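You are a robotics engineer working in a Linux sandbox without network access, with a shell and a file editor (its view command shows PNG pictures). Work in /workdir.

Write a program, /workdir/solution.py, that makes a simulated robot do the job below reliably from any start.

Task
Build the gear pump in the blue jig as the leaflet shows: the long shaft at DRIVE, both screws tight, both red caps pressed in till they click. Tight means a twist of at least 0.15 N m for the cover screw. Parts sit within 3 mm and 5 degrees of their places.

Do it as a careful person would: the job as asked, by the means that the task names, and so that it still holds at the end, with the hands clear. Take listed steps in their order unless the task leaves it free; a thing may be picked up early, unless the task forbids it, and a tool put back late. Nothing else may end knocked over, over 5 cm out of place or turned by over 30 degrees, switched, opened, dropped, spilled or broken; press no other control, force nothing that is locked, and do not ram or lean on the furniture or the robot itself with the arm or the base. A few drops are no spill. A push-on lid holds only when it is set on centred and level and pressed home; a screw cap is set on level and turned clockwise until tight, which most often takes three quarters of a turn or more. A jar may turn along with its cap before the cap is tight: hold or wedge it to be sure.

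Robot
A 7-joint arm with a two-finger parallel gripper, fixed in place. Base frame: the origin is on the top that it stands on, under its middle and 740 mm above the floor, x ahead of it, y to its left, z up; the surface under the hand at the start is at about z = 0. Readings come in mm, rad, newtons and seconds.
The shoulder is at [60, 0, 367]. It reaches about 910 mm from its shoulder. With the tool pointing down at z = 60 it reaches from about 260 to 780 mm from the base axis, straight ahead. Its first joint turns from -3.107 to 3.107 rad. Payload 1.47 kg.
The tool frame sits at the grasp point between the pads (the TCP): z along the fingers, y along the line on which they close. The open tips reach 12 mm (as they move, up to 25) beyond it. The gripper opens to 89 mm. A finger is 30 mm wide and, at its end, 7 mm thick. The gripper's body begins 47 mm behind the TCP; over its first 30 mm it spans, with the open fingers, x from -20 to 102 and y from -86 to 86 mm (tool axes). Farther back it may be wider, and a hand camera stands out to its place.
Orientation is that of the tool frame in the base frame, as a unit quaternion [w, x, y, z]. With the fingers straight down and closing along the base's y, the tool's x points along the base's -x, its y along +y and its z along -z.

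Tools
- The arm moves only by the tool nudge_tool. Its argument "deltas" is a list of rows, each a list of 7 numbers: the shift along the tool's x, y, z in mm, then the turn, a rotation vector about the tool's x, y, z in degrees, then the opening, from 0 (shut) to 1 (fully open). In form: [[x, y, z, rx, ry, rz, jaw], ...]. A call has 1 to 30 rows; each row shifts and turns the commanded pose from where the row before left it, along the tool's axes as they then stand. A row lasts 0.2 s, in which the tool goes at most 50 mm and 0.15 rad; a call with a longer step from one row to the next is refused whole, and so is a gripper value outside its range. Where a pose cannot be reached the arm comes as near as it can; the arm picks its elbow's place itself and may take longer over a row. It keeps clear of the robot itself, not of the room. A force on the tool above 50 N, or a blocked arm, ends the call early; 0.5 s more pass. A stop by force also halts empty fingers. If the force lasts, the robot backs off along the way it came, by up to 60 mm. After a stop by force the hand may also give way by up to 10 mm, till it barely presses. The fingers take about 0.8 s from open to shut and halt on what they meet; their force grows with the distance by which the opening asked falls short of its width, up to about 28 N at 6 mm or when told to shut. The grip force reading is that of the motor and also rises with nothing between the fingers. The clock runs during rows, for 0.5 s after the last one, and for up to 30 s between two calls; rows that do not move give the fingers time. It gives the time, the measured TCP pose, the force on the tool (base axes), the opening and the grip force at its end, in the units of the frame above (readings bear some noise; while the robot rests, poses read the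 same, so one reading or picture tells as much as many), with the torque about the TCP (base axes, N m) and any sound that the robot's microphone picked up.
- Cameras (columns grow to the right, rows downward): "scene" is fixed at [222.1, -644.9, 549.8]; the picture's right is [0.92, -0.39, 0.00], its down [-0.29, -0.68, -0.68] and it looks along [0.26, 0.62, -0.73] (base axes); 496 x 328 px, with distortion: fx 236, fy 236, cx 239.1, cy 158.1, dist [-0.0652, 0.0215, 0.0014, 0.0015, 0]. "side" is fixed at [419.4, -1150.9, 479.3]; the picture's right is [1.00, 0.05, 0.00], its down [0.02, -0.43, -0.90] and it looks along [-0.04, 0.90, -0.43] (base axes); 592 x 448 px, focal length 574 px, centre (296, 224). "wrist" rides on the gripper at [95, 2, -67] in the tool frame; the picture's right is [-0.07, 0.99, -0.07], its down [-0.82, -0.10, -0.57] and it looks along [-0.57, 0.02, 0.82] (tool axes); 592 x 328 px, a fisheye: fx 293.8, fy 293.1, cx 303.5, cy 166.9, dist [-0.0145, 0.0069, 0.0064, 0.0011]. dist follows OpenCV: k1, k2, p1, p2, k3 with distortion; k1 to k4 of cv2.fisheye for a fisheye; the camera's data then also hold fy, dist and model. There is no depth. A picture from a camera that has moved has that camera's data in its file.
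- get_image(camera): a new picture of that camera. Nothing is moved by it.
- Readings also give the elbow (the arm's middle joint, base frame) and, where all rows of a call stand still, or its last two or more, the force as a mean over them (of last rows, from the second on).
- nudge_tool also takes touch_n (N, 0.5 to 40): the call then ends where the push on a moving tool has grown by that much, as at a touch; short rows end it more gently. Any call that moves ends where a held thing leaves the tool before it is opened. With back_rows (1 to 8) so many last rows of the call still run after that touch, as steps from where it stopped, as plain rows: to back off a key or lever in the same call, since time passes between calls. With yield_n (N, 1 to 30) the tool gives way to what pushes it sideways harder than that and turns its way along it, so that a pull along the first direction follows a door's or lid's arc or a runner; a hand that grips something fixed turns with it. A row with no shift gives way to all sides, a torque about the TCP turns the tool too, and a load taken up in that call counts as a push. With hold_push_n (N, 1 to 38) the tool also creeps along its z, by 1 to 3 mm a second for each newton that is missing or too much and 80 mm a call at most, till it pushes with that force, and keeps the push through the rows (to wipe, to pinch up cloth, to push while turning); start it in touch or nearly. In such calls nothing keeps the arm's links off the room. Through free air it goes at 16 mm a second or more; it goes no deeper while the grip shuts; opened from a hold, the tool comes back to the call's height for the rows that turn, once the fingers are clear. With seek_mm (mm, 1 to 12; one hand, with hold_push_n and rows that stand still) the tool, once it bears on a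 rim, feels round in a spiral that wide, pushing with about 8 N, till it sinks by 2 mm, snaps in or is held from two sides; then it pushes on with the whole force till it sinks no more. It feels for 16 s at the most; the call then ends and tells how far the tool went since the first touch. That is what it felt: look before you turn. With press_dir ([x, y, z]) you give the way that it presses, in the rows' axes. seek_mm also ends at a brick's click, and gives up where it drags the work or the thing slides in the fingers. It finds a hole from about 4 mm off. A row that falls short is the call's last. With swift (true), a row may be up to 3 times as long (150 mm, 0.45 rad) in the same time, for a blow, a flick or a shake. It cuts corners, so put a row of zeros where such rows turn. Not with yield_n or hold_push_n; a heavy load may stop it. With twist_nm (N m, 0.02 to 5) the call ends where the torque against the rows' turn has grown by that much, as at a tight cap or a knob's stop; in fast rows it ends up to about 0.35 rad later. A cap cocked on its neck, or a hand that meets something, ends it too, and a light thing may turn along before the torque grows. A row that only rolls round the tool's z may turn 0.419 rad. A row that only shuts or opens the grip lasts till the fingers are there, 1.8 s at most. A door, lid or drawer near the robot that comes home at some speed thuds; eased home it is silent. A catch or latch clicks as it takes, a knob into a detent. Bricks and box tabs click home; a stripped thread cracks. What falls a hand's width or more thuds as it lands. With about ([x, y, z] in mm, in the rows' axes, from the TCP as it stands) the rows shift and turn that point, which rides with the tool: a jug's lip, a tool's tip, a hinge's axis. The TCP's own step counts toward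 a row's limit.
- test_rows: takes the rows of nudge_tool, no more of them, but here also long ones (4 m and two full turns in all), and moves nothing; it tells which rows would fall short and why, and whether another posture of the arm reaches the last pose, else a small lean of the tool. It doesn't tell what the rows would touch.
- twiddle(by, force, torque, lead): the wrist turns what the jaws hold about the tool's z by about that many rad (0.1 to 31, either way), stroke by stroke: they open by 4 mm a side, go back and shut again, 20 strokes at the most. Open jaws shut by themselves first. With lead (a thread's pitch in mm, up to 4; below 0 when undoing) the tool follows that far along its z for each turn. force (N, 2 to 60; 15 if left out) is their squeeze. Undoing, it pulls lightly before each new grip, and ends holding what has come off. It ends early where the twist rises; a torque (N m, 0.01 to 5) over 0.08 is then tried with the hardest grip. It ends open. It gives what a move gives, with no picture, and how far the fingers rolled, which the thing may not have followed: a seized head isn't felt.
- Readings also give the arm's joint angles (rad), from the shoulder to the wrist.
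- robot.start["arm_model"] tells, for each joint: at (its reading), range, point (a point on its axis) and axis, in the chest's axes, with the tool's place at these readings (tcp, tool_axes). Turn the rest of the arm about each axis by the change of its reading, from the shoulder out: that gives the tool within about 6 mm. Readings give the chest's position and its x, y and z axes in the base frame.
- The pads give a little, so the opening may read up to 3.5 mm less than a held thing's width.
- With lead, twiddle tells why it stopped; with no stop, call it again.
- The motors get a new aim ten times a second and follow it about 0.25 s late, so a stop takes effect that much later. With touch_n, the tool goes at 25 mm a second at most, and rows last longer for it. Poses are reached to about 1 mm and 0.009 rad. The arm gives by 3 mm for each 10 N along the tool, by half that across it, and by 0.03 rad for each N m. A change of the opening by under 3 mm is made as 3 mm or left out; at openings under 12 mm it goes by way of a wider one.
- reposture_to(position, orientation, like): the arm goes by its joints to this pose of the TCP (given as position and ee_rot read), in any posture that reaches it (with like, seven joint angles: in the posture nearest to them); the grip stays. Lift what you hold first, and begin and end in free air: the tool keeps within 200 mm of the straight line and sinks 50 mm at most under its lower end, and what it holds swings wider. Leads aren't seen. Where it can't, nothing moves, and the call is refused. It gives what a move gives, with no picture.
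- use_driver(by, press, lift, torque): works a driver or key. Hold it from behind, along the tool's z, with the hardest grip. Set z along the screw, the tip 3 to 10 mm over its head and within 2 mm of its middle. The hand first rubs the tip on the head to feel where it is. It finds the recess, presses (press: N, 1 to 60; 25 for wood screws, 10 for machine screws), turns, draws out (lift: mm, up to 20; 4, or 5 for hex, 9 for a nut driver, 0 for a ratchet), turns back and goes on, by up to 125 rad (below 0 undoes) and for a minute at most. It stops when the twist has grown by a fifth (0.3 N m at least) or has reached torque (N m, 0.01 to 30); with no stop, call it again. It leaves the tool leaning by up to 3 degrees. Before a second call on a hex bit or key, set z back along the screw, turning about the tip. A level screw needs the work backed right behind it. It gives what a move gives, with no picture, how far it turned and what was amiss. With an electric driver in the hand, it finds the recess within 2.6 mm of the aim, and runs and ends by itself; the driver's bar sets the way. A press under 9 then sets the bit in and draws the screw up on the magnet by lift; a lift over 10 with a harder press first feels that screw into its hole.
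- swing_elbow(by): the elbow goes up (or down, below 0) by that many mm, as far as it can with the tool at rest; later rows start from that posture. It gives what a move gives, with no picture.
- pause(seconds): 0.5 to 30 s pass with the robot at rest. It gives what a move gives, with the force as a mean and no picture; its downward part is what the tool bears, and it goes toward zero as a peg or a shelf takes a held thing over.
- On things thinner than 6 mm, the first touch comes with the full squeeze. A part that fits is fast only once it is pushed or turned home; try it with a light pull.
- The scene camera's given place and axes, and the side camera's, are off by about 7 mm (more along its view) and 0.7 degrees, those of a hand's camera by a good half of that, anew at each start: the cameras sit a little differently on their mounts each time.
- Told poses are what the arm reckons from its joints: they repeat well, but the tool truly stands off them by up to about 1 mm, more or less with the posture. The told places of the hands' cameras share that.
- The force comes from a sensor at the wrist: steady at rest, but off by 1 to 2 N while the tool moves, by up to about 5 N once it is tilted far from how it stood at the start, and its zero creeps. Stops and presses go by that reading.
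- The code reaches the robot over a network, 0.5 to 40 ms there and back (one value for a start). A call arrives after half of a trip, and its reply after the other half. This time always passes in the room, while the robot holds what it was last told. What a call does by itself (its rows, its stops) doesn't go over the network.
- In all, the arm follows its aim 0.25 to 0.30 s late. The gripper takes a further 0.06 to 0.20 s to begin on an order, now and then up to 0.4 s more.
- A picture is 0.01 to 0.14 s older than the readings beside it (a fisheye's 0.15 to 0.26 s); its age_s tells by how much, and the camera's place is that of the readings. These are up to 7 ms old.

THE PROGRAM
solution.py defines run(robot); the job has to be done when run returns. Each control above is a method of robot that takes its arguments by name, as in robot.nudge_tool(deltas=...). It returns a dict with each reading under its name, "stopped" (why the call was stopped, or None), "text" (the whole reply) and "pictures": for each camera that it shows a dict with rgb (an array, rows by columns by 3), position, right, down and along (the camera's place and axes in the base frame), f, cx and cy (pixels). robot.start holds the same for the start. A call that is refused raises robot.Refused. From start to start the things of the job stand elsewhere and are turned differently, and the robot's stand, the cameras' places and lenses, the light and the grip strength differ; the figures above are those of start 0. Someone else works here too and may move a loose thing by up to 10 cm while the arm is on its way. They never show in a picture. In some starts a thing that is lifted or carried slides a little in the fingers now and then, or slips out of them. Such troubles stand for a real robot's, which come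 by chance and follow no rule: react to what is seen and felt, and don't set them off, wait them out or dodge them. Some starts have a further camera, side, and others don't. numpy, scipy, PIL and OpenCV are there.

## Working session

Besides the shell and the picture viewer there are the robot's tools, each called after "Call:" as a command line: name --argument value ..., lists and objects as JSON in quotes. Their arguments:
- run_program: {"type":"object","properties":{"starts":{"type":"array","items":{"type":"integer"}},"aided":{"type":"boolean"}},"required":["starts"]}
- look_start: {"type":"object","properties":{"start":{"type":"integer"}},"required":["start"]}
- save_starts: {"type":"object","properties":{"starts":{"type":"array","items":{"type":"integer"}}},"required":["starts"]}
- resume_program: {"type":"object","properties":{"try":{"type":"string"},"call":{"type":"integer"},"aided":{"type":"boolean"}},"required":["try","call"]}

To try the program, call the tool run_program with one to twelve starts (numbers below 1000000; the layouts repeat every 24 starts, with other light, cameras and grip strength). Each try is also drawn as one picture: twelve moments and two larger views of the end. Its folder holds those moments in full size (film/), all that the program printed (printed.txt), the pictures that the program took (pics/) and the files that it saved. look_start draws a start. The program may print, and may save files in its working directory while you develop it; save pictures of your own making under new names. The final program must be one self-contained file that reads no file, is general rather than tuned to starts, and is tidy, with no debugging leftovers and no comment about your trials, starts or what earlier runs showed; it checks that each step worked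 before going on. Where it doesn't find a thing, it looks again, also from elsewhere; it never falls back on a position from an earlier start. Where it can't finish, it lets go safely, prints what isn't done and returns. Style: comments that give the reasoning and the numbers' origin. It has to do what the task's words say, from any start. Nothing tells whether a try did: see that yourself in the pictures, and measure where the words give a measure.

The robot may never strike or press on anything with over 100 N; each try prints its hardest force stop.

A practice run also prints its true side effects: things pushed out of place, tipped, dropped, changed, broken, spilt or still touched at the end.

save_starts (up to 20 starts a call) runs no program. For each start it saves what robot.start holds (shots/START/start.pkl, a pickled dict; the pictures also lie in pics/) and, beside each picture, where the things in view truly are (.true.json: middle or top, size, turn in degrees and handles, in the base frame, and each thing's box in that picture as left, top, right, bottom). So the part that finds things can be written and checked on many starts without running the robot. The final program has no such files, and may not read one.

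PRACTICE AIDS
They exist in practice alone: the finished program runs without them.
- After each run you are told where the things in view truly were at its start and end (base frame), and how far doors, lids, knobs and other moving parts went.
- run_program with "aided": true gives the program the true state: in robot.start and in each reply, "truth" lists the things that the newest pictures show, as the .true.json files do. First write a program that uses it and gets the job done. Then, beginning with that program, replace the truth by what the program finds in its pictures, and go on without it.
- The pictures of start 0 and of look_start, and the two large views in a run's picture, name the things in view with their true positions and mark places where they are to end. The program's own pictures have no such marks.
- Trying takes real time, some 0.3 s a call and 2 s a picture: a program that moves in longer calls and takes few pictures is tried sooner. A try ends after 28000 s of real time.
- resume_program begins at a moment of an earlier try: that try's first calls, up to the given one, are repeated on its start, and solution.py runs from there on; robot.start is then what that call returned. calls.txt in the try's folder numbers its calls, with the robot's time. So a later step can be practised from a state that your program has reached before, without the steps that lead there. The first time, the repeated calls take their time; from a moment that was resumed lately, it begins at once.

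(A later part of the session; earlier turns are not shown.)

```bash
cd /workdir && cat src/06_bench.py src/07_looking.py
```

```text
# ---------------------------------------------------------------------------------------------
# What is known about the bench
# ---------------------------------------------------------------------------------------------

# The plainest come first: what has been recognised is blanked for the rest. The two gears can be
# taken for each other, so they are decided together.
SEARCH_ORDER = [(KEY,), (COVER,), (HOUSING,), (END_PLATE,), (CAP,), (BUSH,), (SCREW,), (DRIVE_GEAR, IDLER_GEAR),
                (DOWEL,)]


def grown(corners, margin):
    return corners + margin * sum(unit(corners - np.roll(corners, way, 0)) for way in (-1, 1))


class Part:
    def __init__(self, kind):
        self.kind = kind
        self.seen = None        # its last Sighting, while it lies loose
        self.seat = None        # its pose in the pump's frame, once it is in the pump
        self.where = None       # where its middle was last seen, put down or lost
        self.tries = 0
        self.doubted = False


class Bench:
    def __init__(self, jig, leaflet):
        self.jig = self.pump = jig
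        self.leaflet = leaflet
        kinds = [END_PLATE, HOUSING, COVER, DRIVE_GEAR, IDLER_GEAR] + 2 * [BUSH, DOWEL, SCREW, CAP] + [KEY]
        self.parts = [Part(kind) for kind in kinds]
        self.key = self.parts[-1]
        self.misses = []        # sightings at which the jaws shut on nothing

    @property
    def top(self):
        """A frame on the bench top, under the jig."""
        return raised(self.jig, -JIG_THICKNESS)

    def frame_of(self, kind):
        """The frame in which such a part's seat is given."""
        return self.jig if kind is KEY else self.pump

    def fixtures(self):
        return [place(self.jig, corners) for corners in [JIG_OUTLINE, *JIG_STOPS, *RACKS, KEY_HOLDER]]

    def ledges(self):
        """Level tops onto which a part may fall, each as a frame and its half sizes."""
        tops = [(self.jig, corners) for corners in [JIG_OUTLINE, *RACKS, KEY_HOLDER]]
        slab = self.top_slab()
        if slab:
            tops.append((self.pump @ slab.seat, Slab.OUTLINE + [0, 0, slab.kind.length]))
        return [(frame @ shift(*corners.mean(0)), *(np.ptp(corners, axis=0)[:2] / 2 + 30)) for frame, corners in tops]

    def ledge_edges(self):
        """The outlines of those things, and of the holes in them."""
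        rims = [sides(corners * [1, 1, 0] + [0, 0, height], 0, 5) for corners in self.fixtures()
                for height in (corners[0, 2] - 0.5, self.top[2, 3])]
        rims += [loop(place(self.jig, circle(x, y, top, kind.sections[0, 2] + 0.5, 12)))
                 for kind, holes in RACK_HOLES.items() for x, y, _, top in holes]
        slab = self.top_slab()
        if slab:
            pose, marks = self.pump @ slab.seat, slab.kind.rims
            rims += [np.c_[place(pose, marks[:, :3]), marks[:, 3:] @ pose[:3, :3].T]]
            rims += [sides(place(pose, Slab.OUTLINE + [0, 0, height]), 0, 5) for height in (0, slab.kind.length)]
        return np.vstack(rims)

    def holes(self, kind):
        """Where such a part may stand in a hole, each as its spot and the height of the hole's mouth."""
        holes = [(self.jig, hole) for hole in RACK_HOLES.get(kind, [])]
        if kind is CAP and self.top_slab() and self.top_slab().kind is COVER:
            taken = [part.seat[1, 3] for part in self.parts if part.kind is CAP and part.seat is not None]
            holes += [(self.pump, (x, y, 45.3, 52)) for x, y in PORTS if not np.isclose(y, taken).any()]
        return [(frame @ shift(x, y, bottom), frame[2, 3] + top) for frame, (x, y, bottom, top) in holes]

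    def part_obstacles(self, parts):
        return [points for part in parts if part.seen or part.seat is not None
                for points in part.kind.obstacles(part.seen.pose if part.seen else self.pump @ part.seat)]

    def room(self, without=None):
        # The leaflet is a flight of steps up its slope; its prop reaches 195 mm back.
        leaflet = [place(self.leaflet, rectangle(-214, 214, y, 195, min(268, (y + 9) * np.tan(np.radians(62)))))
                   for y in range(-3, 140, 6)]
        parts = self.part_obstacles([part for part in self.parts if part is not without])
        if not (without and without.kind is KEY):       # the key is tall, so its place is shunned even unseen
            parts.append(place(self.jig, KEY_HANDLE))
        lost = [part.kind.length for part in self.parts[:-1] if not part.seen and part.seat is None and part is not without]
        return HeightMap(self.top[2, 3], STAND + self.fixtures() + leaflet + parts,
                         unseen=self.jig[2, 3] + max(lost, default=-np.inf))

    def prepare(self, view):
        """Blanks the leaflet, whose drawings look like parts, and learns the colours."""
        view.blank(place(self.leaflet, LEAFLET * 1.03 - [0, 4, 0]))
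        points = place(self.top, block((-330, 480), (-215, 260), (0.5, 0.5), 10))
        view.learn_materials(points[self.room().above(points, 8) > 0])
        return view

    def top_slab(self):
        return max((part for part in self.parts if part.seat is not None and isinstance(part.kind, Slab)),
                   key=lambda part: part.seat[2, 3], default=None)

    def find_pump(self, views):
        """The pump can shift by a millimetre in the jig. Tells whether its top was made out."""
        slab = self.top_slab()
        seen = Sighting(views, slab.kind, self.pump @ slab.seat, reaches=(6, 3, 1.5))
        pump = seen.fitted @ inverse(slab.seat)
        found = seen.quality > 0.4 and np.abs(untwist(inverse(self.jig) @ pump)).max() < 4
        if found:
            self.pump = raised(pump, self.jig[2, 3] - pump[2, 3])
        return found

    def recognise(self, views, parts, frame, half_x, half_y):
        """Looks for these loose parts in a patch of the bench. Those that are not there count as lost."""
        for part in parts:
            part.seen = None
        views = [view.copy() for view in views]
        for view in views if frame[2, 3] > self.top[2, 3] + 1 else []:
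            view.strike_out(self.ledge_edges())     # a bright corner looks much like a dowel
        rest = [view.copy() for view in views]
        for view, corners in itertools.product(rest, self.fixtures()):
            for drop in np.arange(0, corners[0, 2] - frame[2, 3] - 0.5, 3):
                view.blank(grown(corners, 1.5) - [0, 0, drop])
        plan = Plan(rest, frame, half_x, half_y)
        for kinds in SEARCH_ORDER:
            wanted = [part for part in parts if part.kind in kinds]
            if not wanted:
                continue
            for view, points in itertools.product(rest, self.part_obstacles(self.parts)):
                if points[:, 2].max() > frame[2, 3] + 1:
                    view.cover(np.maximum(points, [-np.inf, -np.inf, frame[2, 3]]), 2)
            for view, points in itertools.product(views, self.part_obstacles([self.key])):
                view.cover(points, 2)       # it may hide what stands in the racks
            options = {kind: self.sightings(kind, views, plan) for kind in {part.kind for part in wanted}}
            choices = [choice for choice in itertools.product(*[options[part.kind] + [None] for part in wanted])
                       if not any(a and b and a.overlaps(b) for a, b in itertools.combinations(choice, 2))]
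            best = max(choices, key=lambda choice: sum(seen.evidence for seen in choice if seen))
            for part, seen in zip(wanted, best):
                part.seen, part.where = seen, seen.middle if seen else part.where

    def recognise_on_ledges(self, views, part):
        found, where = [], part.where
        for patch in self.ledges():
            self.recognise(views, [part], *patch)
            found += filter(None, [part.seen])
        part.seen = max(found, key=lambda seen: seen.evidence, default=None)
        part.where = part.seen.middle if part.seen else where

    def sightings(self, kind, views, plan):
        """Whatever looks like this kind of part, on the bench top or in its rack."""
        x, y = np.meshgrid(plan.xs, plan.ys)
        free = np.abs(self.room().above(place(plan.frame, np.stack([x, y, 0 * x], -1)), 2)) < 1
        guesses = [(False, spot, tilt, -np.inf) for tilt in kind.rests for spot in plan.search(kind, tilt, free, 3)]
        for spot, mouth in self.holes(kind):
            if (np.abs(point(inverse(plan.frame) @ spot)[:2]) < [plan.xs[-1], plan.ys[-1]]).all():
                guesses += [(True, spot @ spin("z", yaw), 0, mouth) for yaw in kind.yaws(0)[::2]]
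        found = []
        for racked, spot, tilt, floor in guesses:
            middle = point(spot @ kind.resting(tilt), z=kind.length / 2)
            near = [view.tinted(kind.material) for view in nearest_views(views if racked else plan.views, middle)]
            if near:
                # The key leans in its holder, by up to 5 mm at the handle.
                found.append(Sighting(near, kind, spot, tilt, floor, (12, 7) * (kind is KEY) + (4, 2.5, 1.5)))
                found[-1].evidence += racked        # a chance match is far less likely in one given hole
        return [seen for seen in found if seen.evidence > 1.3
                and sum(miss.kind is kind and np.linalg.norm(miss.middle - seen.middle) < 4 for miss in self.misses) < 2
                and not any(part.seen and part.seen.overlaps(seen) for part in self.parts)]


# ---------------------------------------------------------------------------------------------
# Looking around
# ---------------------------------------------------------------------------------------------

class Eye:
    """Takes the wrist camera to where it can see, and keeps the bench up to date."""

    def __init__(self, arm):
        self.arm = arm
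        self.mount = np.eye(4)
        self.bench = None
        self.shut_view = View(arm.robot.start["pictures"]["wrist"])     # the last one with shut jaws
        self.camera = inverse(arm.pose) @ self.shut_view.told

    def picture(self):
        self.arm.run([self.arm.row()])      # a picture is up to 0.26 s old, so the arm must have been still
        picture = self.arm.robot.get_image(camera="wrist")["pictures"]["wrist"]
        view = View(picture, self.mount, (self.arm.pose, self.arm.width))
        if self.arm.width < 1:
            self.shut_view = view.copy()
        return self.bench.prepare(view) if self.bench else view

    def aims(self, target, distance, turn=0, lean=-15, roll=0, angle=22):
        """Tool poses that show the target, and how far each is from the one asked for.

        The turn counts from the heading toward the shoulder, which keeps the last joint mid-range.
        The target is seen at that angle from the tool's z; the fingertips come into view at 46.
        """
        turns, leans, rolls, extra = combinations(range(-180, 180, 30), range(-24, 37, 12), (-15, 0, 15),
                                                  (0, 25, 50, 80, 120, 170))
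        ray = point(spin("y", -angle), z=1)
        poses = (shift(*target) @ facing(bearing(self.arm.chain.shoulder - target) + turn + turns)
                 @ spin("x", roll + rolls) @ spin("y", -lean - leans)
                 @ shift(*(-point(self.camera) - ray * (distance + extra)[:, None]).T))
        return poses, np.abs(turns) / 40 + np.abs(leans) / 9 + np.abs(rolls) / 9 + extra / 30

    def visit(self, room, poses, costs):
        """A picture from the cheapest of the poses that the arm can take, or None."""
        order = np.argsort(costs)
        order = order[np.isfinite(costs[order]) & self.arm.within_reach(poses[order])]
        for k in order[:600]:
            if self.arm.headroom(room, poses[k], 0) > Arm.MARGIN and self.arm.posture_for(room, poses[k]) is not None:
                try:
                    self.arm.travel(room, poses[k], 0)
                    return self.picture()
                except NoWay:
                    continue
        return None

    def look(self, room, target, *aim):
        return self.visit(room, *self.aims(target, *aim))

    def find_jig(self):
        """The jig's rough pose, and a picture of it from high above."""
        unknown = HeightMap(268, STAND)     # so far, anything may be as tall as the leaflet
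        patches = [patch for picture in self.arm.robot.start["pictures"].values() for patch in blue_patches(View(picture))]
        targets = [point(pose) for _, pose in sorted(patches, key=lambda patch: patch[0])[:3]]
        targets += [point(spin("z", angle), 450) for angle in (0, -45, 45, -90, 90)]
        for target in targets:
            view = self.look(unknown, target, 400, 0, -20)
            for misfit, pose in blue_patches(view) if view else []:
                marks = [mark_yellowness(view, pose @ spin("z", yaw)) for yaw in (0, 180)]
                if misfit < 0.45 and abs(marks[0] - marks[1]) > 0.4:
                    return pose @ spin("z", 180 * np.argmax(marks)), view
        raise CannotFinish("the jig was not found")

    def set_up(self):
        """Finds the jig, the leaflet and the parts."""
        self.bench, self.mount = None, np.eye(4)
        jig, view = self.find_jig()
        views = [view]
        for x in (0, 200, -200):
            views += filter(None, [self.look(HeightMap(268, STAND), point(jig, x, 130), 420, 0, -25)])
            leaflet, score = find_leaflet(views, raised(jig, -JIG_THICKNESS))
            if score > 0.3:
                break
        else:
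            raise CannotFinish("the leaflet was not found, so the arm cannot keep clear of it")
        # The jig's height is still open by a centimetre, and no part stands higher than 68 mm.
        room = HeightMap(80, Bench(raised(jig, 8), leaflet @ shift(0, -15, 8)).room().obstacles)
        aims = ((210, 100, -10, 0, 24), (230, 40, -32, 0, 16), (210, 0, -15, 12, 22), (210, -40, 8, 0, 26),
                (210, -110, -15, 0, 20))
        close = list(filter(None, [self.look(room, point(jig), *aim) for aim in aims]))
        jig = self.calibrate(close, JigModel([]), raised(jig, np.array([-7, 0, 7])), (20, 14, 10))
        self.bench = Bench(jig, self.place_leaflet(views + close, jig))
        # The jig alone leaves its yaw open by a degree. The racks, seen from all over the bench, settle it.
        swept = self.sweep(*self.area, 0)
        jig = self.calibrate(close + swept, JigModel(RACKS), [jig], ())
        self.bench = Bench(jig, self.place_leaflet(views + close, jig))
        self.bench.recognise(swept, self.bench.parts, *self.area)

    def calibrate(self, views, model, guesses, reaches):
        """Returns the jig's pose and notes the camera's mount."""
        fits = [fit_edges(views, model, np.r_[point(jig), heading_of(jig), untwist(self.mount)],
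                          [20, 20, 10, 5, 4, 4, 4, 0.6, 0.6, 0.6], reaches + (7, 4, 3, 2, 1.5)) for jig in guesses]
        values, share = max(fits, key=lambda fit: fit[1])
        if share < 0.65:        # a true fit finds nine tenths of the edges, a false one about half
            raise Setback("the pictures of the jig do not agree")
        self.mount = twist(values[4:])
        return model.poses(values, views[0])[0]

    def place_leaflet(self, views, jig):
        for view in views:
            view.pose = view.told @ self.mount
        return find_leaflet(views, raised(jig, -JIG_THICKNESS))[0]

    @property
    def area(self):
        """The patch of the bench that is searched for parts: its frame and its half sizes."""
        return self.bench.top @ shift(70, 0, 0), 420, 290

    def shown(self, room, cameras, cells):
        """Which cells of the bench each camera pose would show steeply, with room for a whole part."""
        clear = cv2.erode(self.shut_view.clear, np.ones((45, 45)))
        shown = np.zeros((len(cameras), len(cells)), bool)
        for good, camera in zip(shown, cameras):
            rays = point(camera) - cells
            good[:] = (unit(rays)[:, 2] > 0.83) & (np.linalg.norm(rays, axis=1) < 400)
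            good[good] = View.sample(clear, self.shut_view.project(cells[good], camera), cv2.INTER_NEAREST) > 0
            good[good] = ~room.hides(cells[good], point(camera))
        return shown

    def sweep(self, frame, half_x, half_y, turn):
        """Pictures of a patch of the bench, each from where it adds the most that has not been seen."""
        room = self.bench.room()
        safe = HeightMap(room.table + 70, room.obstacles)       # parts may stand anywhere
        cells = place(frame, block((-half_x + 25, half_x - 25), (-half_y + 25, half_y - 25), (8, 8), 22))
        cells = cells[room.above(cells, 5) > 0]
        poses, costs = [], []
        for target in place(frame, block((-half_x + 70, half_x - 70), (-half_y + 70, half_y - 70), (0, 0), 70)):
            turns, leans = combinations(range(-180, 180, 45), (-28, -14, 0))
            hands = facing(bearing(self.arm.chain.shoulder - target) + turn + turns, leans)
            poses.append(shift(*target) @ hands @ shift(*-point(self.camera) - point(spin("y", -28), z=285)))
            costs.append(np.abs(turns) / 300)
        poses, costs = np.concatenate(poses), np.concatenate(costs)
        shown = self.shown(room, poses @ self.camera, cells)
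        views, unseen = [], np.ones(len(cells), bool)
        for _ in range(16):
            gains = shown[:, unseen].sum(1)
            way = np.linalg.norm(point(poses) - point(self.arm.pose), axis=1) / 500
            view = self.visit(safe, poses, np.where(gains > 3, costs + way - np.log(gains + 1), np.inf))
            if view is None:
                break
            views.append(view)
            unseen &= ~self.shown(room, (self.arm.pose @ self.camera)[None], cells)[0]
        return views

    def loose_parts(self):
        return [part for part in self.bench.parts if part.seat is None]

    def survey(self, turn):
        """Finds all the loose parts anew."""
        self.bench.recognise(self.sweep(*self.area, turn), self.loose_parts(), *self.area)

    def lost_parts(self):
        return [part for part in self.loose_parts() if not part.seen]

    def search_near(self, centre, views):
        """Looks for lost parts round a point: on the bench top, and on whatever they may have fallen onto."""
        bench, half = self.bench, 170
        frame = shift(*centre[:2], bench.top[2, 3])
        views = views + self.sweep(frame, half, half, 0)
        bench.recognise(views, self.lost_parts(), frame, half, half)
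        for part in self.lost_parts():
            if part.where is not None and np.linalg.norm((part.where - centre)[:2]) < 60:
                part.where = None
                bench.recognise_on_ledges(views, part)

    def find(self, kind):
        """A loose part of this kind, just seen from close by, as are its neighbours."""
        bench, turns = self.bench, [0, 70, -70]
        holes = [point(spot, z=kind.length / 2) for spot, _ in bench.holes(kind)]
        parts = [part for part in self.loose_parts() if part.kind is kind]
        for _ in range(14):
            known = [part for part in parts if part.where is not None]
            if not known:
                if holes:
                    parts[0].where = holes.pop()
                elif turns:
                    self.survey(turns.pop(0))
                continue
            # Of two alike, one that stands is the easier to take, unless it has already given trouble.
            target = min(known, key=lambda part: part.tries // 3 + 0.5 * bool(part.seen and part.seen.tilt > 20)
                         + np.linalg.norm(part.where - point(self.arm.pose)) / 3000)
            target.tries += 1
            centre = target.where
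            near = [part for part in self.loose_parts()
                    if part.where is not None and np.linalg.norm((part.where - centre)[:2]) < 60]
            views = self.close_views(centre + [0, 0, 5], bench.room(target))
            levels = defaultdict(list)
            for part in near:
                levels[round(part.seen.spot[2, 3] - bench.top[2, 3]) if part.seen and part.seen.floor == -np.inf else 0].append(part)
            for level, group in levels.items():
                bench.recognise(views, group, shift(*centre[:2], bench.top[2, 3] + level), 100, 100)
            found = [part for part in near if part.kind is kind and part.seen and np.linalg.norm(part.where - centre) < 25]
            if any(not part.seen for part in near):
                self.search_near(centre, views)
            if found:
                return min(found, key=lambda part: np.linalg.norm(part.where - centre))
        raise CannotFinish(f"no {kind.name} was found")

    def inspect(self, part):
        """Looks down on the pump, notes how it now lies and tells whether the part shows in its seat."""
        bench, slab = self.bench, self.bench.top_slab()
        top = point(bench.pump @ slab.seat, z=slab.kind.length)
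        turn = np.clip(wrap(heading_of(self.arm.pose) - bearing(self.arm.chain.shoulder - top)), -60, 60)
        view = self.look(bench.room(), top, 165, turn, -18)
        if not view:
            raise Setback("the camera cannot get over the pump")
        if not bench.find_pump([view]):
            if part is slab:
                return False
            raise Setback("the pump cannot be made out")
        if part is slab or part.kind in (DOWEL, SCREW):     # those two are better felt than seen
            return True
        spots = bench.pump @ shift(*point(part.seat)) @ spin("z", part.kind.yaws(0))
        seen = max((Sighting([view.tinted(part.kind.material)], part.kind, spot, 0, top[2] - 2, (2, 1.5)) for spot in spots),
                   key=lambda seen: seen.quality)
        part.seat = shift(*point(part.seat)) @ spin("z", heading_of(inverse(bench.pump) @ seen.pose))
        return seen.quality > 0.25

    def close_views(self, target, room):
        """Two pictures from close by, some 35 degrees apart, so that heights show too."""
        views, turn = [], self.arm.favour
        for roll in (-17, 17):
            poses, costs = self.aims(target, 175, turn, -15, roll)
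            eyes = point(poses @ self.camera)
            costs += 5 * room.hides(target + circle(0, 0, 2, 9, 6), eyes[:, None]).mean(1)
            for view in views:
                apart = np.degrees(np.arccos(np.clip(unit(eyes - target) @ unit(view.eye - target), -1, 1)))
                costs += np.maximum(0, 28 - apart) / 4
            views += filter(None, [self.visit(self.bench.room(), poses, costs)])
            turn = heading_of(self.arm.pose) - bearing(self.arm.chain.shoulder - target)
        if not views:
            raise Setback("the camera cannot get near enough")
        return views
```

```bash
cd /workdir && cat src/08_grips.py
```

```text
# ---------------------------------------------------------------------------------------------
# Choosing grips
# ---------------------------------------------------------------------------------------------
# A grip is the tool's pose in the part's frame. Costs are rough marks for risk; only their order
# matters.

LEANS = (-92, 38)       # beyond these the wrist or the camera comes down onto the bench
RELEASE = 7             # the jaws let go by opening this much wider than the part

Hold = namedtuple("Hold", "width grips costs fit_to_insert")
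# Short is how far above its goal a part may be let go; step is the one whose seat the goal is, if any.
Goals = namedtuple("Goals", "poses costs short step")
Move = namedtuple("Move", "pose grip width opening goal short step")


def lean_of(pose):
    return np.degrees(np.arctan2(-pose[..., 2, 0], -pose[..., 2, 2]))


def on_pad(grips, width, points, rim=-1.0):
    """Which points of the part lie within the fingers' outline, grown by the rim. Pads are inset by 1 mm."""
    local = place(inverse(grips), points)
    depth = tip_reach(width) - local[..., 2]
    return (np.abs(local[..., 0]) < 15 + min(rim, 2.5 * rim)) & (depth > -rim) & (depth < 35)


def slab_holds(kind):
    """Across the width, with the fingers' lowest corner at a height above the underside."""
    along, lean, height = combinations((0, 8, -8, 15, -15, 22, -22, 29, -29), range(-49, 36, 7), (1.5, 4, 8, 12))
    grips = (shift(along, 0, height + 15 * np.abs(np.sin(np.radians(lean)))) @ facing(0, lean)
             @ shift(0, 0, -tip_reach(54)))
    flank = block((-36, 36), (0, 0), (1, kind.length - 1), 2)
    touched = on_pad(grips, 54, flank)
    count = touched.sum(1) + 1e-9
    costs = 80 / count + np.abs(touched @ flank[:, 0] / count) / 6 + (height < 2)
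    return [Hold(54, grips[count > 20], costs[count > 20], True)]


@functools.lru_cache
def flank_holds(kind, lying):
    """Across a round section, at any angle to the axis. A standing part is taken by its top section."""
    holds = []
    for low, high, radius in kind.sections[:1] if kind is KEY else kind.sections if lying else kind.sections[-1:]:
        anchors = np.arange(high - 7, low + 5, -12) if high - low > 20 else [(low + high) / 2]
        widest = 154 if lying else 49
        anchor, lean, aside, depth = combinations(anchors, range(-widest, widest + 1, 7), range(-12, 13, 2), range(-3, 12))
        width = 2 * radius
        grips = shift(0, 0, anchor) @ facing(0, lean) @ shift(-aside, 0, depth - tip_reach(width))
        # The pads must reach past the widest line: by 1.5 mm, or on a gear to the next teeth. More is better.
        line = block((0, 0), (0, 0), (low + 0.7, high - 0.7), 0.5)
        covered = np.array([on_pad(grips, width, line + [past, 0, 0]) & on_pad(grips, width, line - [past, 0, 0])
                            for past in (5 if radius > 12 else 1.5) + np.arange(4)])
        touched, contact = covered[0], covered.mean((0, 2)) * (high - low - 1.4) + 1e-9
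        good = (place(inverse(grips), kind.skin)[..., 2] > -35).all(1)      # clear of the gripper's body
        for start, end, wider in kind.sections[kind.sections[:, 2] > radius]:
            out = np.sqrt(wider ** 2 - radius ** 2)
            good &= ~on_pad(grips, width, block((-out, out), (0, 0), (start, end), 3), 1 + wider / 6).any(1)
        off_centre = np.abs((place(inverse(grips), line)[..., 0] * touched).sum(1)) / (touched.sum(1) + 1e-9)
        firm = good & (touched.mean(1) * (high - low - 1.4) > 4.4)
        holds.append(Hold(width, grips[firm], (14 / contact + off_centre / 10)[firm], high == kind.length or kind is KEY))
        # A pinch with the pads' corners is enough to bring a light part to where it lies better.
        pinched = on_pad(grips, width, line).mean(1) * (high - low - 1.4)
        slight = good & ~firm & (pinched > 2)
        if lying and kind in (DOWEL, SCREW, CAP):
            holds.append(Hold(width, grips[slight], 6 + 14 / pinched[slight], False))
    return holds


def end_holds(kind, tilt):
    """A part that lies flat, by its two ends. The pads must come down to within a millimetre of its axis."""
    lean, aside, depth = combinations(range(-63, 36, 7), range(-13, 14), range(10))
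    level = shift(0, 0, kind.length / 2) @ spin("y", -tilt)
    grips = level @ facing([[90], [-90]], lean) @ shift(-aside, 0, depth - tip_reach(kind.length))
    good = on_pad(grips, kind.length, level[:3, 2] + [[0, 0, 0], [0, 0, kind.length]]).all(-1)
    costs = 2 + 3 / (depth + 0.5) + 4 / (15 - np.abs(aside))
    return [Hold(kind.length, grips[good], np.tile(costs, (2, 1))[good], False)]


def handle_holds():
    """The standing key, its handle in the middle of the pads. Far from the shoulder the hand has to lean."""
    lean = np.arange(-24, 25, 2)
    return [Hold(18, shift(0, 0, Key.HANDLE) @ facing(90, lean) @ shift(0, 0, -5), np.abs(lean) / 10, True)]


def holds_for(kind, tilt):
    if isinstance(kind, Slab):
        return slab_holds(kind)
    if kind is KEY:
        return flank_holds(kind, True) if tilt > 20 else handle_holds()
    return flank_holds(kind, tilt > 20) + (end_holds(kind, tilt) if abs(tilt - 90) < 8 else [])


class Planner:
    """Finds poses for the hand that clear the room and that the arm can take."""
    PLAYS = {5: 0, 3.5: 0.5, 2.5: 1.5, 1.6: 3.5}    # room on either side of a finger, and its cost

    def __init__(self, arm, room):
        self.arm, self.room = arm, room
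        # Fingers keep 1.5 mm over things, but only 0.7 over the bench top, which they can feel for.
        self.low = HeightMap(room.table - 0.8, room.obstacles, under=38)
        self.reached = {}

    def awkwardness(self, tools):
        shoulder = self.arm.chain.shoulder
        turn = wrap(heading_of(tools) - bearing(shoulder - point(tools)) - self.arm.favour)
        lean = lean_of(tools)
        wrist = point(tools, z=-WRIST_LENGTH) - shoulder
        cramp = np.maximum(0, 260 - np.linalg.norm(wrist[..., :2], axis=-1))
        strain = np.maximum(0, np.linalg.norm(wrist, axis=-1) + 15 - WRIST_REACH)
        allowed = (lean > LEANS[0]) & (lean < LEANS[1]) & self.arm.within_reach(tools)
        return np.where(allowed, np.abs(turn) / 150 + np.abs(lean) / 30 + cramp / 60 + strain / 15, np.inf)

    def reaches(self, tool):
        key = tuple(np.round(np.r_[point(tool) / 40, tool[:3, :3].ravel() * 20]))
        if key not in self.reached:
            self.reached[key] = self.arm.posture_for(self.room, tool, 70) is not None
        return self.reached[key]

    def finger_room(self, tools, opening, play):
        return self.low.headroom(place(tools, finger_points(opening)), play) - 1.5

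    def body_room(self, tools, opening, play=5):
        return self.room.headroom(place(tools, body_points(opening)), play + 3) - play - 1

    def picks(self, seen, goals):
        """Ways to take the part that clear the room, the best first: (number, pose, grip, width, opening)."""
        kind, tilt = seen.kind, tilt_of(seen.pose)
        holds = holds_for(kind, tilt)
        poses = [seen.pose]
        if kind.reversible and tilt > 20:
            poses.append(seen.pose @ shift(0, 0, kind.length) @ spin("x", 180))
        families, rows = [], []
        for pose, (number, hold) in itertools.product(poses, enumerate(holds)):
            if 20 < tilt < 160:
                # A round flank can also be taken with the hand tipped sideways, away from something tall.
                sideways = (0, 11, -11) if hold.width < 19 else (0,)
                rolls = bearing(-pose[2, :3]) + sum(combinations((0, 180), sideways))
            else:
                rolls = range(0, 360, 180 if isinstance(kind, (Slab, Key)) else 9)
            for roll in rolls if hold.fit_to_insert or not goals.step else []:
                tools = pose @ spin("z", roll) @ hold.grips
                lean = lean_of(goals.poses[0] @ spin("z", roll) @ hold.grips)
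                tipped = np.abs(tools[:, 2, 1])
                costs = hold.costs + 1.2 * self.awkwardness(tools) + np.abs(lean) / 60 + 12 * tipped
                usable = np.isfinite(costs) & (tipped < 0.2) & (lean > LEANS[0]) & (lean < LEANS[1])
                tips = rectangle(-15, 15, -hold.width / 2 - 8, hold.width / 2 + 8, tip_reach(hold.width))
                usable = np.flatnonzero(usable & (self.low.headroom(place(tools, tips), 1.6) > 1.4))
                for play, extra in self.PLAYS.items():
                    rows.append(np.float32([costs[usable] + extra, np.full(len(usable), len(families)), usable]).T)
                    families.append((pose, roll, number, play))
        rows = np.vstack(rows)
        rows = rows[np.argsort(rows[:, 0])[:150000], 1:].astype(int)
        for first in range(0, len(rows), 800):
            chunk = rows[first:first + 800]
            found = {}
            for family in np.unique(chunk[:, 0]):
                pose, roll, number, play = families[family]
                width = holds[number].width
                opening = max(width + 2 * play, 12.5)       # narrower openings go by way of wider ones
                ranks = np.flatnonzero(chunk[:, 0] == family)
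                grips = spin("z", roll) @ holds[number].grips[chunk[ranks, 1]]
                for room in (lambda tools: self.finger_room(tools, opening, play),
                             lambda tools: self.finger_room(tools, width, play),
                             lambda tools: self.body_room(tools, opening, play)):
                    clear = room(pose @ grips) >= 0
                    ranks, grips = ranks[clear], grips[clear]
                # Only on the idler, whose teeth must mesh, does it matter from which side it is taken.
                side = roll % Gear.period if kind is IDLER_GEAR else 0
                found.update({rank: ((number, chunk[rank, 1], side), pose, grip, width, opening)
                              for rank, grip in zip(ranks, grips)})
            yield from (found[rank] for rank in sorted(found))

    def placing(self, grip, width, goals):
        """The best of the goals for this grip and how far above it the fingers must stop, or None."""
        tools = goals.poses @ grip
        costs = goals.costs + self.awkwardness(tools)
        usable = np.flatnonzero(np.isfinite(costs))
        usable = usable[self.finger_room(tools[usable], width, 1.6) >= -goals.short]
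        options = []
        for play, extra in self.PLAYS.items() if len(usable) else []:
            short = -np.min([np.zeros(len(usable)), self.body_room(tools[usable], width + RELEASE, play)]
                            + [self.finger_room(tools[usable], width + wider, play) for wider in (0, RELEASE)], 0)
            options += [(costs[k] + extra + gap / 4, k, gap) for k, gap in zip(usable, short) if gap <= goals.short]
        return next(((goals.poses[k], gap) for _, k, gap in sorted(options) if self.reaches(raised(tools[k], gap))), None)

    def move(self, seen, goals):
        """The best way to take the part and bring it to one of the goals, or None."""
        hopeless = set()
        for number, pose, grip, width, opening in self.picks(seen, goals):
            if number not in hopeless and self.reaches(pose @ grip):
                placing = self.placing(grip, width, goals)
                if placing:
                    return Move(pose, grip, width, opening, *placing, goals.step)
                hopeless.add(number)
        return None

    def touch(self, target):
        """A pose in which the shut fingertips rest on the target point."""
        heading, aside = combinations(range(0, 360, 10), (0, 4, -4, 8, -8))
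        tools = shift(*target) @ facing(heading) @ shift(aside, 0, -tip_reach(0))
        options = [(self.awkwardness(tools[k]) + abs(aside[k]) / 4 + extra, k) for play, extra in self.PLAYS.items()
                   for k in np.flatnonzero((self.finger_room(tools, 0, play) > -2) & (self.body_room(tools, 0) > 0))]
        for _, k in sorted(options):
            if self.reaches(tools[k]):
                return tools[k]
        raise NoWay("the fingers cannot get at the part")

    def stroke(self, head, grip, width):
        """The widest clockwise stroke of the key in a screw's head: the key's first yaw, and the angle."""
        yaws = np.arange(0, 360, 15)
        handiest = yaws[np.argsort(self.awkwardness(shift(*head) @ spin("z", yaws) @ grip))[:13]]
        for angle, middle in itertools.product((240, 180, 120, 60), handiest):
            first = middle + angle / 2 + 15
            tools = shift(*head) @ spin("z", first - np.arange(-10, angle + 41, 10)) @ grip
            posture = self.arm.posture_for(self.room, tools[0], 40) if self.body_room(tools, width).min() > 5 else None
            for tool in tools if posture is not None else []:
                posture, there = self.arm.chain.follow(tool, posture, 6)
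                if not there[0] or self.room.headroom(self.arm.chain.forearm_points(posture), 0)[0] < 10:
                    posture = None
                    break
            if posture is not None:
                return first, angle
        raise NoWay("there is no room to turn the screw")

    def handiness(self, spots):
        """A mark for places on the bench: room for the fingers and the hand, at an easy distance from the shoulder."""
        distance = np.linalg.norm(spots[..., :2] - self.arm.chain.shoulder[:2], axis=-1)
        merit = -np.maximum(0, np.abs(distance - 430) - 70) / 4 - np.maximum(0, distance - WRIST_REACH)
        for height, enough in ((1, 75), (90, 100)):
            free = (self.room.heights <= self.room.table + height).astype(np.uint8)[self.room.layer(0)]
            space = cv2.distanceTransform(free, cv2.DIST_L2, 5)
            merit = merit + np.minimum(View.sample(space, spots[..., :2] - HeightMap.CORNER), enough)
        return merit

    def free_spots(self, frame, count=3):
        """The handiest places near the jig."""
        spots = place(frame, block((-260, 420), (-170, 170), (0, 0), 10))
        merit = self.handiness(spots) - np.linalg.norm(spots - point(frame), axis=1) / 30
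        for _ in range(count):
            best = spots[merit.argmax()]
            merit[np.linalg.norm(spots - best, axis=1) < 70] = -np.inf
            yield best

    def rake(self, seen):
        """A stroke of the shut fingers' corner that shoves the part to a handier place: its first and last pose.

        In plan the part is taken as a rod that drags on its two ends, and the corner as a 14 mm disc.
        """
        kind = seen.kind
        if isinstance(kind, Slab):
            rod, radius = [[-19, 0, 0], [19, 0, 0]], 27
        else:
            rod, radius = [[0, 0, 5], [0, 0, kind.length - 5]], kind.sections[:, 2].mean()
        rod = place(seen.pose, rod) * [1, 1, 0] + [0, 0, seen.spot[2, 3] + 1.2]
        way, aside = combinations(range(0, 360, 10), np.linspace(-1, 1, 9) * (np.linalg.norm(rod[1] - rod[0]) / 2 + 2))
        run_up = np.linalg.norm(rod[1] - rod[0]) / 2 + radius + 25
        paths = place(shift(*rod.mean(0)) @ spin("z", way) @ shift(0, aside, 0), block((-run_up, 80), (0, 0), (0, 0), 3))
        rods = shoved(rod, paths, radius + 7)
        gains = (self.handiness(rods) - self.handiness(rod)).mean(-1)
        moved = np.abs(rods - rod).max((2, 3)) > 0.01
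        middles = rods[:, :, :1] + np.linspace(0, 1, 5)[:, None] * (rods[:, :, 1:] - rods[:, :, :1])
        unhindered = self.low.headroom(middles, round(radius - 2)) > 0
        crowded = Planner(self.arm, HeightMap(self.room.table, self.room.obstacles + kind.obstacles(seen.pose)))
        options = []
        promising = np.argsort(-(gains * np.cumprod(unhindered | ~moved, 1)).max(1))[:90]
        # The fingers land as close before the part as they can.
        before = np.maximum(0, moved[promising].argmax(1)[:, None] - [2, 4, 7])
        for turn, lean, tip in itertools.product(range(-108, 109, 18), (-12, -25, -40, -55, 15, 30), (0, 17, -17, 32, -32)):
            hand = (spin("z", bearing(self.arm.chain.shoulder - rod[0]) + turn) @ spin("x", tip) @ facing(0, lean)
                    @ shift(-15 * np.sign(lean), 0, -tip_reach(0)))
            hand = raised(hand, -place(hand, finger_points(0))[:, 2].min())
            tools = shift(*np.moveaxis(paths[promising[:, None], before], -1, 0)) @ hand
            lands = self.arm.within_reach(tools)
            lands[lands] = crowded.finger_room(tools[lands], 0, 2.5) > 0
            lands[lands] = self.body_room(tools[lands], 0, 2.5) > 0
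            for rank in np.flatnonzero(lands.any(1))[:12]:
                k, first = promising[rank], before[rank, lands[rank].argmax()]
                tools = shift(*paths[k, first:].T) @ hand
                clear = (self.finger_room(tools, 0, 2.5) > 0) & (self.body_room(tools, 0, 2.5) > 0)
                won = gains[k, first:] * np.cumprod(clear & self.arm.within_reach(tools) & (unhindered | ~moved)[k, first:])
                if won.max() > 2:
                    options.append((3 * self.awkwardness(tools[0]) + abs(tip) / 3 - won.max(), tools[0], tools[won.argmax()]))
        for _, start, stop in sorted(options, key=lambda option: option[0]):
            if self.reaches(start) and self.reaches(stop):
                return start, stop
        raise NoWay("the fingers can neither take the part nor shove it")


def shoved(rod, paths, reach):
    """Where a rod's two ends get to, step by step, as it keeps that far from a point on each path."""
    rods, length, history = np.tile(rod, (len(paths), 1, 1)), np.linalg.norm(rod[1] - rod[0]), []
    for fingers in np.swapaxes(paths, 0, 1):
        share = np.clip(((fingers - rods[:, 0]) * (rods[:, 1] - rods[:, 0])).sum(1) / (length ** 2 + 1e-9), 0, 1)
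        weights = np.c_[1 - share, share][..., None]
        gap = (weights * rods).sum(1) - fingers
        push = unit(gap) * np.maximum(0, reach - np.linalg.norm(gap, axis=1, keepdims=True))
        rods = rods + weights / (weights ** 2).sum(1, keepdims=True) * push[:, None]
        rods = rods.mean(1, keepdims=True) + unit(rods - rods[:, ::-1]) * length / 2
        history.append(rods)
    return np.stack(history, 1)
```

```bash
cd /workdir && cat src/09_hand.py
```

```text
# ---------------------------------------------------------------------------------------------
# Handling one part
# ---------------------------------------------------------------------------------------------

class InHand:
    """A part between the pads. Values: its slide along the tool's x, y and z, its swing about the
    line on which the jaws close, and how far it has sunk under its weight."""

    def __init__(self, kind, tool, grip, width):
        self.kind = kind
        self.pivot = tool @ shift(0, 0, tip_reach(width) - 7)
        self.part = inverse(self.pivot) @ tool @ inverse(grip)

    def poses(self, values, view):
        return raised(self.pivot, -values[4]) @ shift(*values[:3]) @ spin("y", values[3]) @ self.part, view.pose

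    def edges(self, pose, view):
        return self.kind.edges(point(inverse(pose), *view.eye), held=True)


def pecks(kind):
    """Where else to try when a part does not go in: along the pads, across them, and a turn.

    Chamfers take up about 1 mm. Only along the pads can a part have slid far.
    """
    def along(*distances):
        return [(side * x, 0, 0) for x in distances for side in (1, -1)]

    near = [(x, y, 0) for x, y, _ in circle(0, 0, 0, 1.2, 6)[[0, 3, 1, 4, 2, 5]]]
    far = [(x, y, 0) for x, y, _ in circle(0, 0, 0, 2.4, 8)[[0, 4, 2, 6, 1, 5, 3, 7]]]
    if kind is IDLER_GEAR:
        return [(0, 0, Gear.period / 2)] + near + [(0, 0, Gear.period / 4), (0, 0, -Gear.period / 4)] + along(2.4)
    return near + [(0, 0, 1.8), (0, 0, -1.8)] * isinstance(kind, Slab) + far + along(3.8)


class Hand:
    """Takes a part, and puts it into a hole or down again."""

    def __init__(self, arm, eye):
        self.arm, self.eye = arm, eye
        self.part, self.move = None, None
        self.driver = None      # while the key is held by its handle

    def hover(self, tool, opening, least):
        """Goes to above the tool's pose, to where nothing is near but at least by so much."""
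        arm, room = self.arm, self.eye.bench.room(self.part)
        above = raised(tool, max(least, Arm.MARGIN - arm.headroom(room, tool, opening)))
        arm.travel(room, above, 0 if self.part else opening)
        return above

    def take(self, part, move):
        arm, bench = self.arm, self.eye.bench
        tool = move.pose @ move.grip
        way_out = self.way_out(np.vstack([place(tool, finger_points(move.opening)), place(move.pose, part.kind.skin)]))
        arm.settle(inverse(way_out) @ self.hover(way_out @ tool, move.opening, 25))
        depth = part.seen.floor - move.pose[2, 3]       # in its hole, if it stands in one
        if depth < 0:
            self.check_still_there(part)
        # Where the tips must all but touch the bench top, they feel for it first.
        gap = place(tool, finger_points(move.opening))[:, 2].min() - bench.top[2, 3]
        if gap < 2.5:
            touched = arm.feel(raised(tool, -gap - 2.5), step=4)
            blocked = arm.height > tool[2, 3] - gap + 2
            if not blocked:
                arm.move(raised(arm.pose, gap if touched else gap + 1))
        else:
            blocked = arm.feel(tool, step=5) and arm.height > tool[2, 3] + 1.5
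            tool = raised(tool, arm.height - tool[2, 3])
        if blocked:
            raise Setback("the fingers met something on their way down")
        grip = inverse(raised(move.pose, arm.height - tool[2, 3])) @ arm.pose
        arm.jaws(0)
        # The pads give by up to 3.5 mm.
        if not move.width - 3.5 < arm.width < move.width + 1.5:
            width = arm.width
            arm.jaws(move.opening)
            if width < 1:
                bench.misses.append(part.seen)
            raise Setback(f"the jaws shut to {width:.1f} mm instead of {move.width:.1f}")
        self.part, part.seen = part, None
        self.driver = Driver(arm, grip) if part.kind is KEY and depth > 0 else None
        self.hold(move._replace(grip=grip))
        lifted = raised(arm.pose, max(20, depth + 8))
        arm.move(lifted, way_out @ lifted, step=7)

    def way_out(self, points):
        """The level shift that brings these points well out from under the stand's plate; mostly none."""
        shifts = shift(*(np.arange(0, 100, 5)[:, None] * unit(points.mean(0) * [1, 1, 0])).T)
        return shifts[np.argmax(HeightMap(-100, STAND).headroom(place(shifts, points), 2 * Arm.MARGIN) > 0)]

    def rake(self, part, start, stop):
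        """Shoves the part along the bench with the shut fingers."""
        arm = self.arm
        way_in, way_out = (self.way_out(place(tool, finger_points(0))) for tool in (start, stop))
        arm.settle(inverse(way_in) @ self.hover(way_in @ start, 0, 25))
        arm.feel(raised(start, -3.5), step=4)
        if arm.height > start[2, 3] + 1:
            arm.move(raised(arm.pose, 20), way_in @ raised(arm.pose, 20))
            raise Setback("the fingers met something on their way down")
        arm.move(raised(arm.pose, 1.5))
        arm.feel(raised(stop, arm.height - stop[2, 3]), step=4, force=6)
        arm.move(raised(arm.pose, 20), way_out @ raised(arm.pose, 20), step=10)
        part.seen, part.where = None, part.where + 0.7 * (point(stop) - point(start))

    def hold(self, move):
        self.move = move
        self.arm.load = place(inverse(move.grip), self.part.kind.skin)

    def check_still_there(self, part):
        """A last look from just above the grip. It is a poor angle, so it is not heeded twice in a row."""
        view, seen = self.eye.picture(), part.seen
        hidden = self.eye.bench.room(part).hides(seen.middle + circle(0, 0, 0, 4, 6), view.eye).any()
        again = Sighting([view.tinted(part.kind.material)], part.kind, seen.spot, seen.tilt)
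        gone = again.quality < 0.25 or np.linalg.norm(again.middle - seen.middle) > 3
        part.doubted = gone and not part.doubted and not hidden
        if part.doubted:
            raise Setback("it does not seem to be where it was")

    def check_grip(self, view):
        """Follows the part if it has slid in the fingers.

        One picture tells the part's pose less well than the way it was taken does, so only a
        clearly better fit counts, and a swing only beyond the 2 degrees by which it is misjudged.
        """
        kind, move = self.part.kind, self.move
        views = [view.tinted(kind.material)]
        model = InHand(kind, self.arm.pose, move.grip, move.width)
        wide = (8, 5, 3, 2)
        firm, sunk, swung = (model.poses(fit_edges(views, model, np.zeros(5), spread, reaches)[0], view)[0]
                             for spread, reaches in (([0.1, 0.1, 0.1, 0.02, 0.02], (2,)),
                                                     ([0.1, 0.1, 0.1, 0.02, 2], wide), ([1, 0.1, 1, 0.5, 1], wide)))
        best = max(0.2, rate(views, model, firm)[0])
        aside = np.linalg.norm((point(swung) - point(firm))[:2]) > 1 + kind.length / 25
        for pose in [sunk] + [swung] * bool(aside):
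            if rate(views, model, pose)[0] > best + 0.15:
                best = rate(views, model, pose)[0]
                self.hold(move._replace(grip=inverse(pose) @ self.arm.pose))

    def insert(self):
        """Brings the part over its seat, lowers it in by touch and lets go. Returns its pose in the pump."""
        arm, bench, step = self.arm, self.eye.bench, self.move.step
        seat = inverse(bench.frame_of(step.kind)) @ self.move.goal
        depth = step.mouth - seat[2, 3]
        self.hover(self.move.goal @ self.move.grip, self.move.width, depth + 10)
        view = self.eye.picture()
        self.check_grip(view)
        if not isinstance(step.kind, (Slab, Key)):
            for points in step.kind.obstacles(arm.pose @ inverse(self.move.grip)):
                view.cover(points, 3)
            bench.find_pump([view])
        self.lower(raised(bench.frame_of(step.kind) @ seat, self.move.short), depth - self.move.short, step)
        self.let_go()
        return raised(seat, -step.proud)

    def lower(self, goal, depth, step):
        """Lowers the part by that depth to the goal. Wherever it hangs, it is tried a little to the side."""
        arm, grip = self.arm, self.move.grip
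        floor, pads = (goal @ grip)[2, 3], spin("z", heading_of(goal @ grip))
        above = raised(goal @ grip, depth + 3)
        arm.move(raised(above, max(0, arm.height - above[2, 3])), step=15)
        if not arm.feel(above, step=5):
            arm.settle(above)
        aim, least, tries = goal, np.inf, None
        while True:
            arm.feel(raised(aim @ grip, -1.0 if self.move.short == 0 else 0), step=3, force=min(step.push, 4))
            left = arm.press(step.push, floor + 0.5) - floor
            if np.linalg.norm((point(arm.pose) - point(aim @ grip))[:2]) > 4:
                arm.move(raised(arm.pose, depth - left + 8), step=7)
                raise Setback("it has keeled over between the fingers")
            if left < step.slack:
                return
            if left < least - 3:        # it got past one catch; the search begins anew at the next
                goal, least, tries = aim, left, iter(pecks(step.kind))
            x, y, turn = next(tries, (None,) * 3)
            if x is None:
                arm.move(raised(arm.pose, depth - left + 8), step=7)
                raise Setback(f"it hangs {left:.1f} mm above its seat")
            aim = shift(*point(pads, x, y)) @ goal @ spin("z", turn)
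            arm.move(raised(arm.pose, 2.5), raised(aim @ grip, arm.height - floor + 2.5))

    def lay_down(self):
        """Sets the part on the bench by touch and lets go."""
        arm, move = self.arm, self.move
        self.hover(move.goal @ move.grip, move.width, 15)
        self.check_grip(self.eye.picture())
        tool = move.goal @ self.move.grip
        arm.move(raised(tool, 10), step=15)
        if not arm.feel(raised(tool, -8), step=2, force=2.5):
            raise Setback("the bench top was not felt under the part")
        self.let_go()

    def let_go(self):
        self.part.where = point(self.arm.pose @ inverse(self.move.grip), z=self.part.kind.length / 2)
        self.arm.jaws(self.move.width + RELEASE * (3 if self.part.kind is KEY else 1))     # the key will lean
        self.part = None
        self.arm.move(raised(self.arm.pose, 45), step=12)

    def drive(self, head):
        """Tightens the screw whose head's top is at that point, with the key that is held."""
        pump, move = self.eye.bench.pump, self.move
        first, angle = Planner(self.arm, self.eye.bench.room(self.part)).stroke(head, move.grip, move.width)
        self.hover(shift(*head) @ spin("z", first) @ move.grip, move.width, 20 - self.driver.tip[2])
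        self.driver.aim(head, pump @ spin("z", 180 * (point(inverse(pump), *head)[0] < 0)) @ shift(46, 0, 52), angle)
        self.driver.tighten()

    def stow_key(self):
        """Back into its holder, with the hand as it was when it took the key."""
        move = self.move
        self.hover(move.pose @ move.grip, move.width, 66 - self.driver.tip[2])
        self.driver.aim(point(self.eye.bench.jig, 310, 75, 40), self.eye.bench.jig @ shift(282, 63, 40) @ spin("z", 180), 0)
        self.driver.stow(46)
        self.let_go()


class Driver:
    """Works with the key, which is held by its handle.

    use_driver needs the key in line with the fingers, but the holder is mostly out of an upright
    hand's reach. So the hand swings round the key instead. The key may sink and swing between the
    pads, and its handle hides its tip from the camera, so where the tip is has to be felt.
    """
    LEAD = 1.25         # M8
    SOCKET = 4.7        # its depth, as felt with the key
    PRESS = 4
    TIGHT = 0.3         # N m: twice what the task asks, and half of what pries the jaws open
    CLEAR = 9           # the tip's height over a hole between two tries

    def __init__(self, arm, grip):
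        self.arm, self.grip = arm, grip
        self.tip = np.zeros(3)      # where the key's tip really is, in the frame that the key had when it was taken

    def aim(self, mouth, edge, angle):
        """Begins work on a hole, with the key above it.

        The edge is a frame on the rim of a flat top nearby, its x pointing out; the angle is a stroke's.
        """
        self.mouth, self.edge, self.angle = mouth.copy(), edge, angle
        self.first = self.yaw = heading_of(self.key)
        self.tare()
        self.guess = np.zeros(3)    # how far aside the next try goes
        self.misses = 0
        self.felt = []              # the key's frames while its tip sat in the socket

    def tare(self):
        """Notes what the wrist reads in free air; its zero is off by up to 0.1 N m."""
        self.idle_force, self.idle_torque = self.arm.force, self.arm.torque

    @property
    def key(self):
        return self.arm.pose @ inverse(self.grip)

    @property
    def depth(self):
        return self.mouth[2] - point(self.key, *self.tip)[2]

    @property
    def engaged(self):
        return abs(self.depth - self.SOCKET) < 2.2

    @property
    def twist(self):
        """The torque about the screw's axis."""
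        arm = self.arm
        return (arm.torque - self.idle_torque + np.cross(point(arm.pose) - self.mouth, arm.force) / 1000)[2]

    def tool(self, yaw, lift):
        return raised(shift(*self.mouth), lift) @ spin("z", yaw) @ shift(*-self.tip - self.guess) @ self.grip

    def tighten(self):
        """Strokes, a sixth of a turn at a time, till the screw is tight. It takes about four turns."""
        sixths = 0
        while sixths < 40:
            # The handle starts 16 mm above the pads' end, and 13 mm at the tip is a lean of 7 degrees.
            if self.tip[2] < -8 or abs(self.tip[1]) > 13:
                raise Setback("the key has slid in the fingers and is taken anew")
            self.set_down()
            for count in range(self.angle // 60):
                # Within a sixth of a turn the flats line up and the tip drops in, if it is over the socket.
                stopped = self.turn(60, twist_nm=self.TIGHT / 2)
                if self.engaged:
                    sixths += 1
                    self.learn()
                    if stopped or self.twist > self.TIGHT / 2:
                        if self.pull_tight():
                            return self.lift_off()
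                        break
                elif count or not 0.8 < self.depth < self.SOCKET:       # a tip that has just caught gets one more sixth
                    break
            depth, engaged = self.depth, self.engaged
            self.lift_off()
            if not engaged:
                self.search(depth)
        raise Setback("the screw does not come tight")

    def stow(self, depth):
        """Puts the key into a plain hole of that depth."""
        arm = self.arm
        self.set_down()
        while self.depth < 5:
            reached = self.depth
            self.rise()
            self.search(reached)
            self.set_down()
        # With the handle brought over the hole, the key swings back upright about its tip.
        self.tip[1] = 0
        arm.move(self.tool(self.yaw, -self.depth), step=3)
        arm.feel(self.tool(self.yaw, -depth - 1), step=4, force=4)
        arm.press(8, self.tool(self.yaw, 3 - depth)[2, 3])

    def search(self, depth):
        """The tip got only to that depth. Chooses where to try next; a tip that was not on the rim is felt anew."""
        self.felt.clear()
        self.misses += 1
        if self.misses > 16:
            raise Setback("the key does not find its hole")
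        if self.misses % 8 == 1 or not -1.2 < depth < self.SOCKET:
            self.guess, self.guesses = np.zeros(3), itertools.cycle(pecks(KEY)[self.misses // 8 * 6:])
            self.feel_tip()
        else:
            along, across, _ = next(self.guesses)
            self.guess = np.array([across, along, 0])

    def feel_tip(self):
        """Touches the flat top with the tip, and then its flank. That tells how far the key has sunk and swung."""
        def tool(out, up):
            return shift(*point(self.edge, out, 0, up) - self.mouth) @ self.tool(self.yaw, 0)

        def tip():
            return point(inverse(self.edge) @ self.key, *self.tip)

        arm, middle = self.arm, self.first - self.angle / 2
        self.swing(middle + wrap(heading_of(self.edge) + 90 - middle, 180))
        high = tip()[2]
        arm.move(tool(-12, high), step=15)
        if not arm.feel(tool(-12, -5), step=3):
            raise Setback("the key's tip was not felt")
        self.tip[2] -= tip()[2]
        arm.move(tool(-12, 8), tool(18, 8), step=15)
        arm.feel(tool(18, -3.5), step=3)
        # A sideways 3 N would swing the key, so the force is read at rest, where it is steady to 0.3 N.
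        forces = []
        for out in np.arange(17, -12, -2):
            arm.run(arm.line(arm.pose, tool(out, -3.5), 4) + 3 * [arm.row()])
            forces.append(arm.force @ self.edge[:3, 0])
            if forces[-1] > np.median(forces[:3]) + 0.9:
                self.tip[1] += (KEY.sections[0, 2] - tip()[0]) * (self.edge[:3, 0] @ self.key[:3, 1])
                break
        arm.move(tool(8, -3.5), tool(8, high), step=8)

    def swing(self, yaw):
        """Swings round above the hole."""
        arm = self.arm
        poses = self.tool(np.linspace(self.yaw, yaw, int(abs(yaw - self.yaw) / 8) + 2), max(self.CLEAR, -self.depth))
        if arm.run(arm.line(arm.pose, poses[0], 10) + arm.rows_through(poses) + [arm.row()]):
            raise Setback(f"the hand was stopped with the key ({arm.stopped})")
        self.yaw = yaw

    def set_down(self):
        """Goes back to the stroke's start, and lowers the tip till it bears."""
        arm, above = self.arm, self.tool(self.first, self.CLEAR)
        self.swing(self.first)
        if self.depth > -self.CLEAR - 2 or not arm.feel(above, step=5):
            arm.settle(above)
            self.tare()
            arm.feel(self.tool(self.yaw, -2 * self.SOCKET))

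    def turn(self, angle, **options):
        """Turns clockwise. On the way it gives in to side forces and makes up the push along the screw."""
        arm = self.arm
        count = int(np.ceil(abs(angle) / 6))
        share = np.linspace(0, 1, count + 1)
        # The hand's tilt under load about doubles the sideways give at the key's tip.
        relief = arm.give((arm.force - [0, 0, self.PRESS]) * [1.5, 1.5, 1])[0]
        offsets = np.minimum(1, share * count / 2)[:, None] * relief if count > 1 else share[:, None] * relief
        poses = shift(*offsets.T) @ self.tool(self.yaw - share * angle, -share * angle / 360 * self.LEAD)
        stopped = arm.run(arm.rows_through(poses) + [arm.row()], **options)
        turned = wrap(self.yaw - heading_of(self.key))
        self.yaw -= turned
        if self.engaged:
            self.mouth[2] -= turned / 360 * self.LEAD
        return stopped

    def learn(self):
        """The tip stays in the socket as the hand swings round, which tells where each of them is."""
        self.tip, self.guess, self.misses = self.tip + self.guess, np.zeros(3), 0
        self.felt.append(self.key)
        rows = [np.c_[key[:2, :2], -np.eye(2), -key[:2, 3]] for key in self.felt]
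        rows = np.vstack(rows + [0.3 * np.c_[np.eye(4), np.r_[self.tip[:2], self.mouth[:2]]]])      # in doubt both stay
        tip, mouth = np.linalg.lstsq(rows[:, :4], rows[:, 4], rcond=None)[0].reshape(2, 2)
        self.edge = shift(*mouth - self.mouth[:2], 0) @ self.edge
        self.tip[:2], self.mouth[:2] = tip, mouth

    def pull_tight(self):
        """Steps of about 0.08 N m till the twist is enough. A stop by twist would slacken it unread."""
        for _ in range(7):
            if self.twist > self.TIGHT:
                break
            self.turn(6)
        return self.twist > self.TIGHT

    def lift_off(self):
        """Takes the twist off the key and draws it out.

        A key that still binds would lift the pump, so the first pull is no longer than the arm gives.
        """
        arm = self.arm
        for _ in range(20):
            if self.twist < self.TIGHT / 5:
                arm.move(raised(arm.pose, 7), step=4)
                if arm.force[2] > self.idle_force[2] - 4:
                    break
            self.turn(-2)
        self.rise()

    def rise(self):
        self.arm.move(raised(self.arm.pose, max(4, self.depth + self.CLEAR)), step=6)
```

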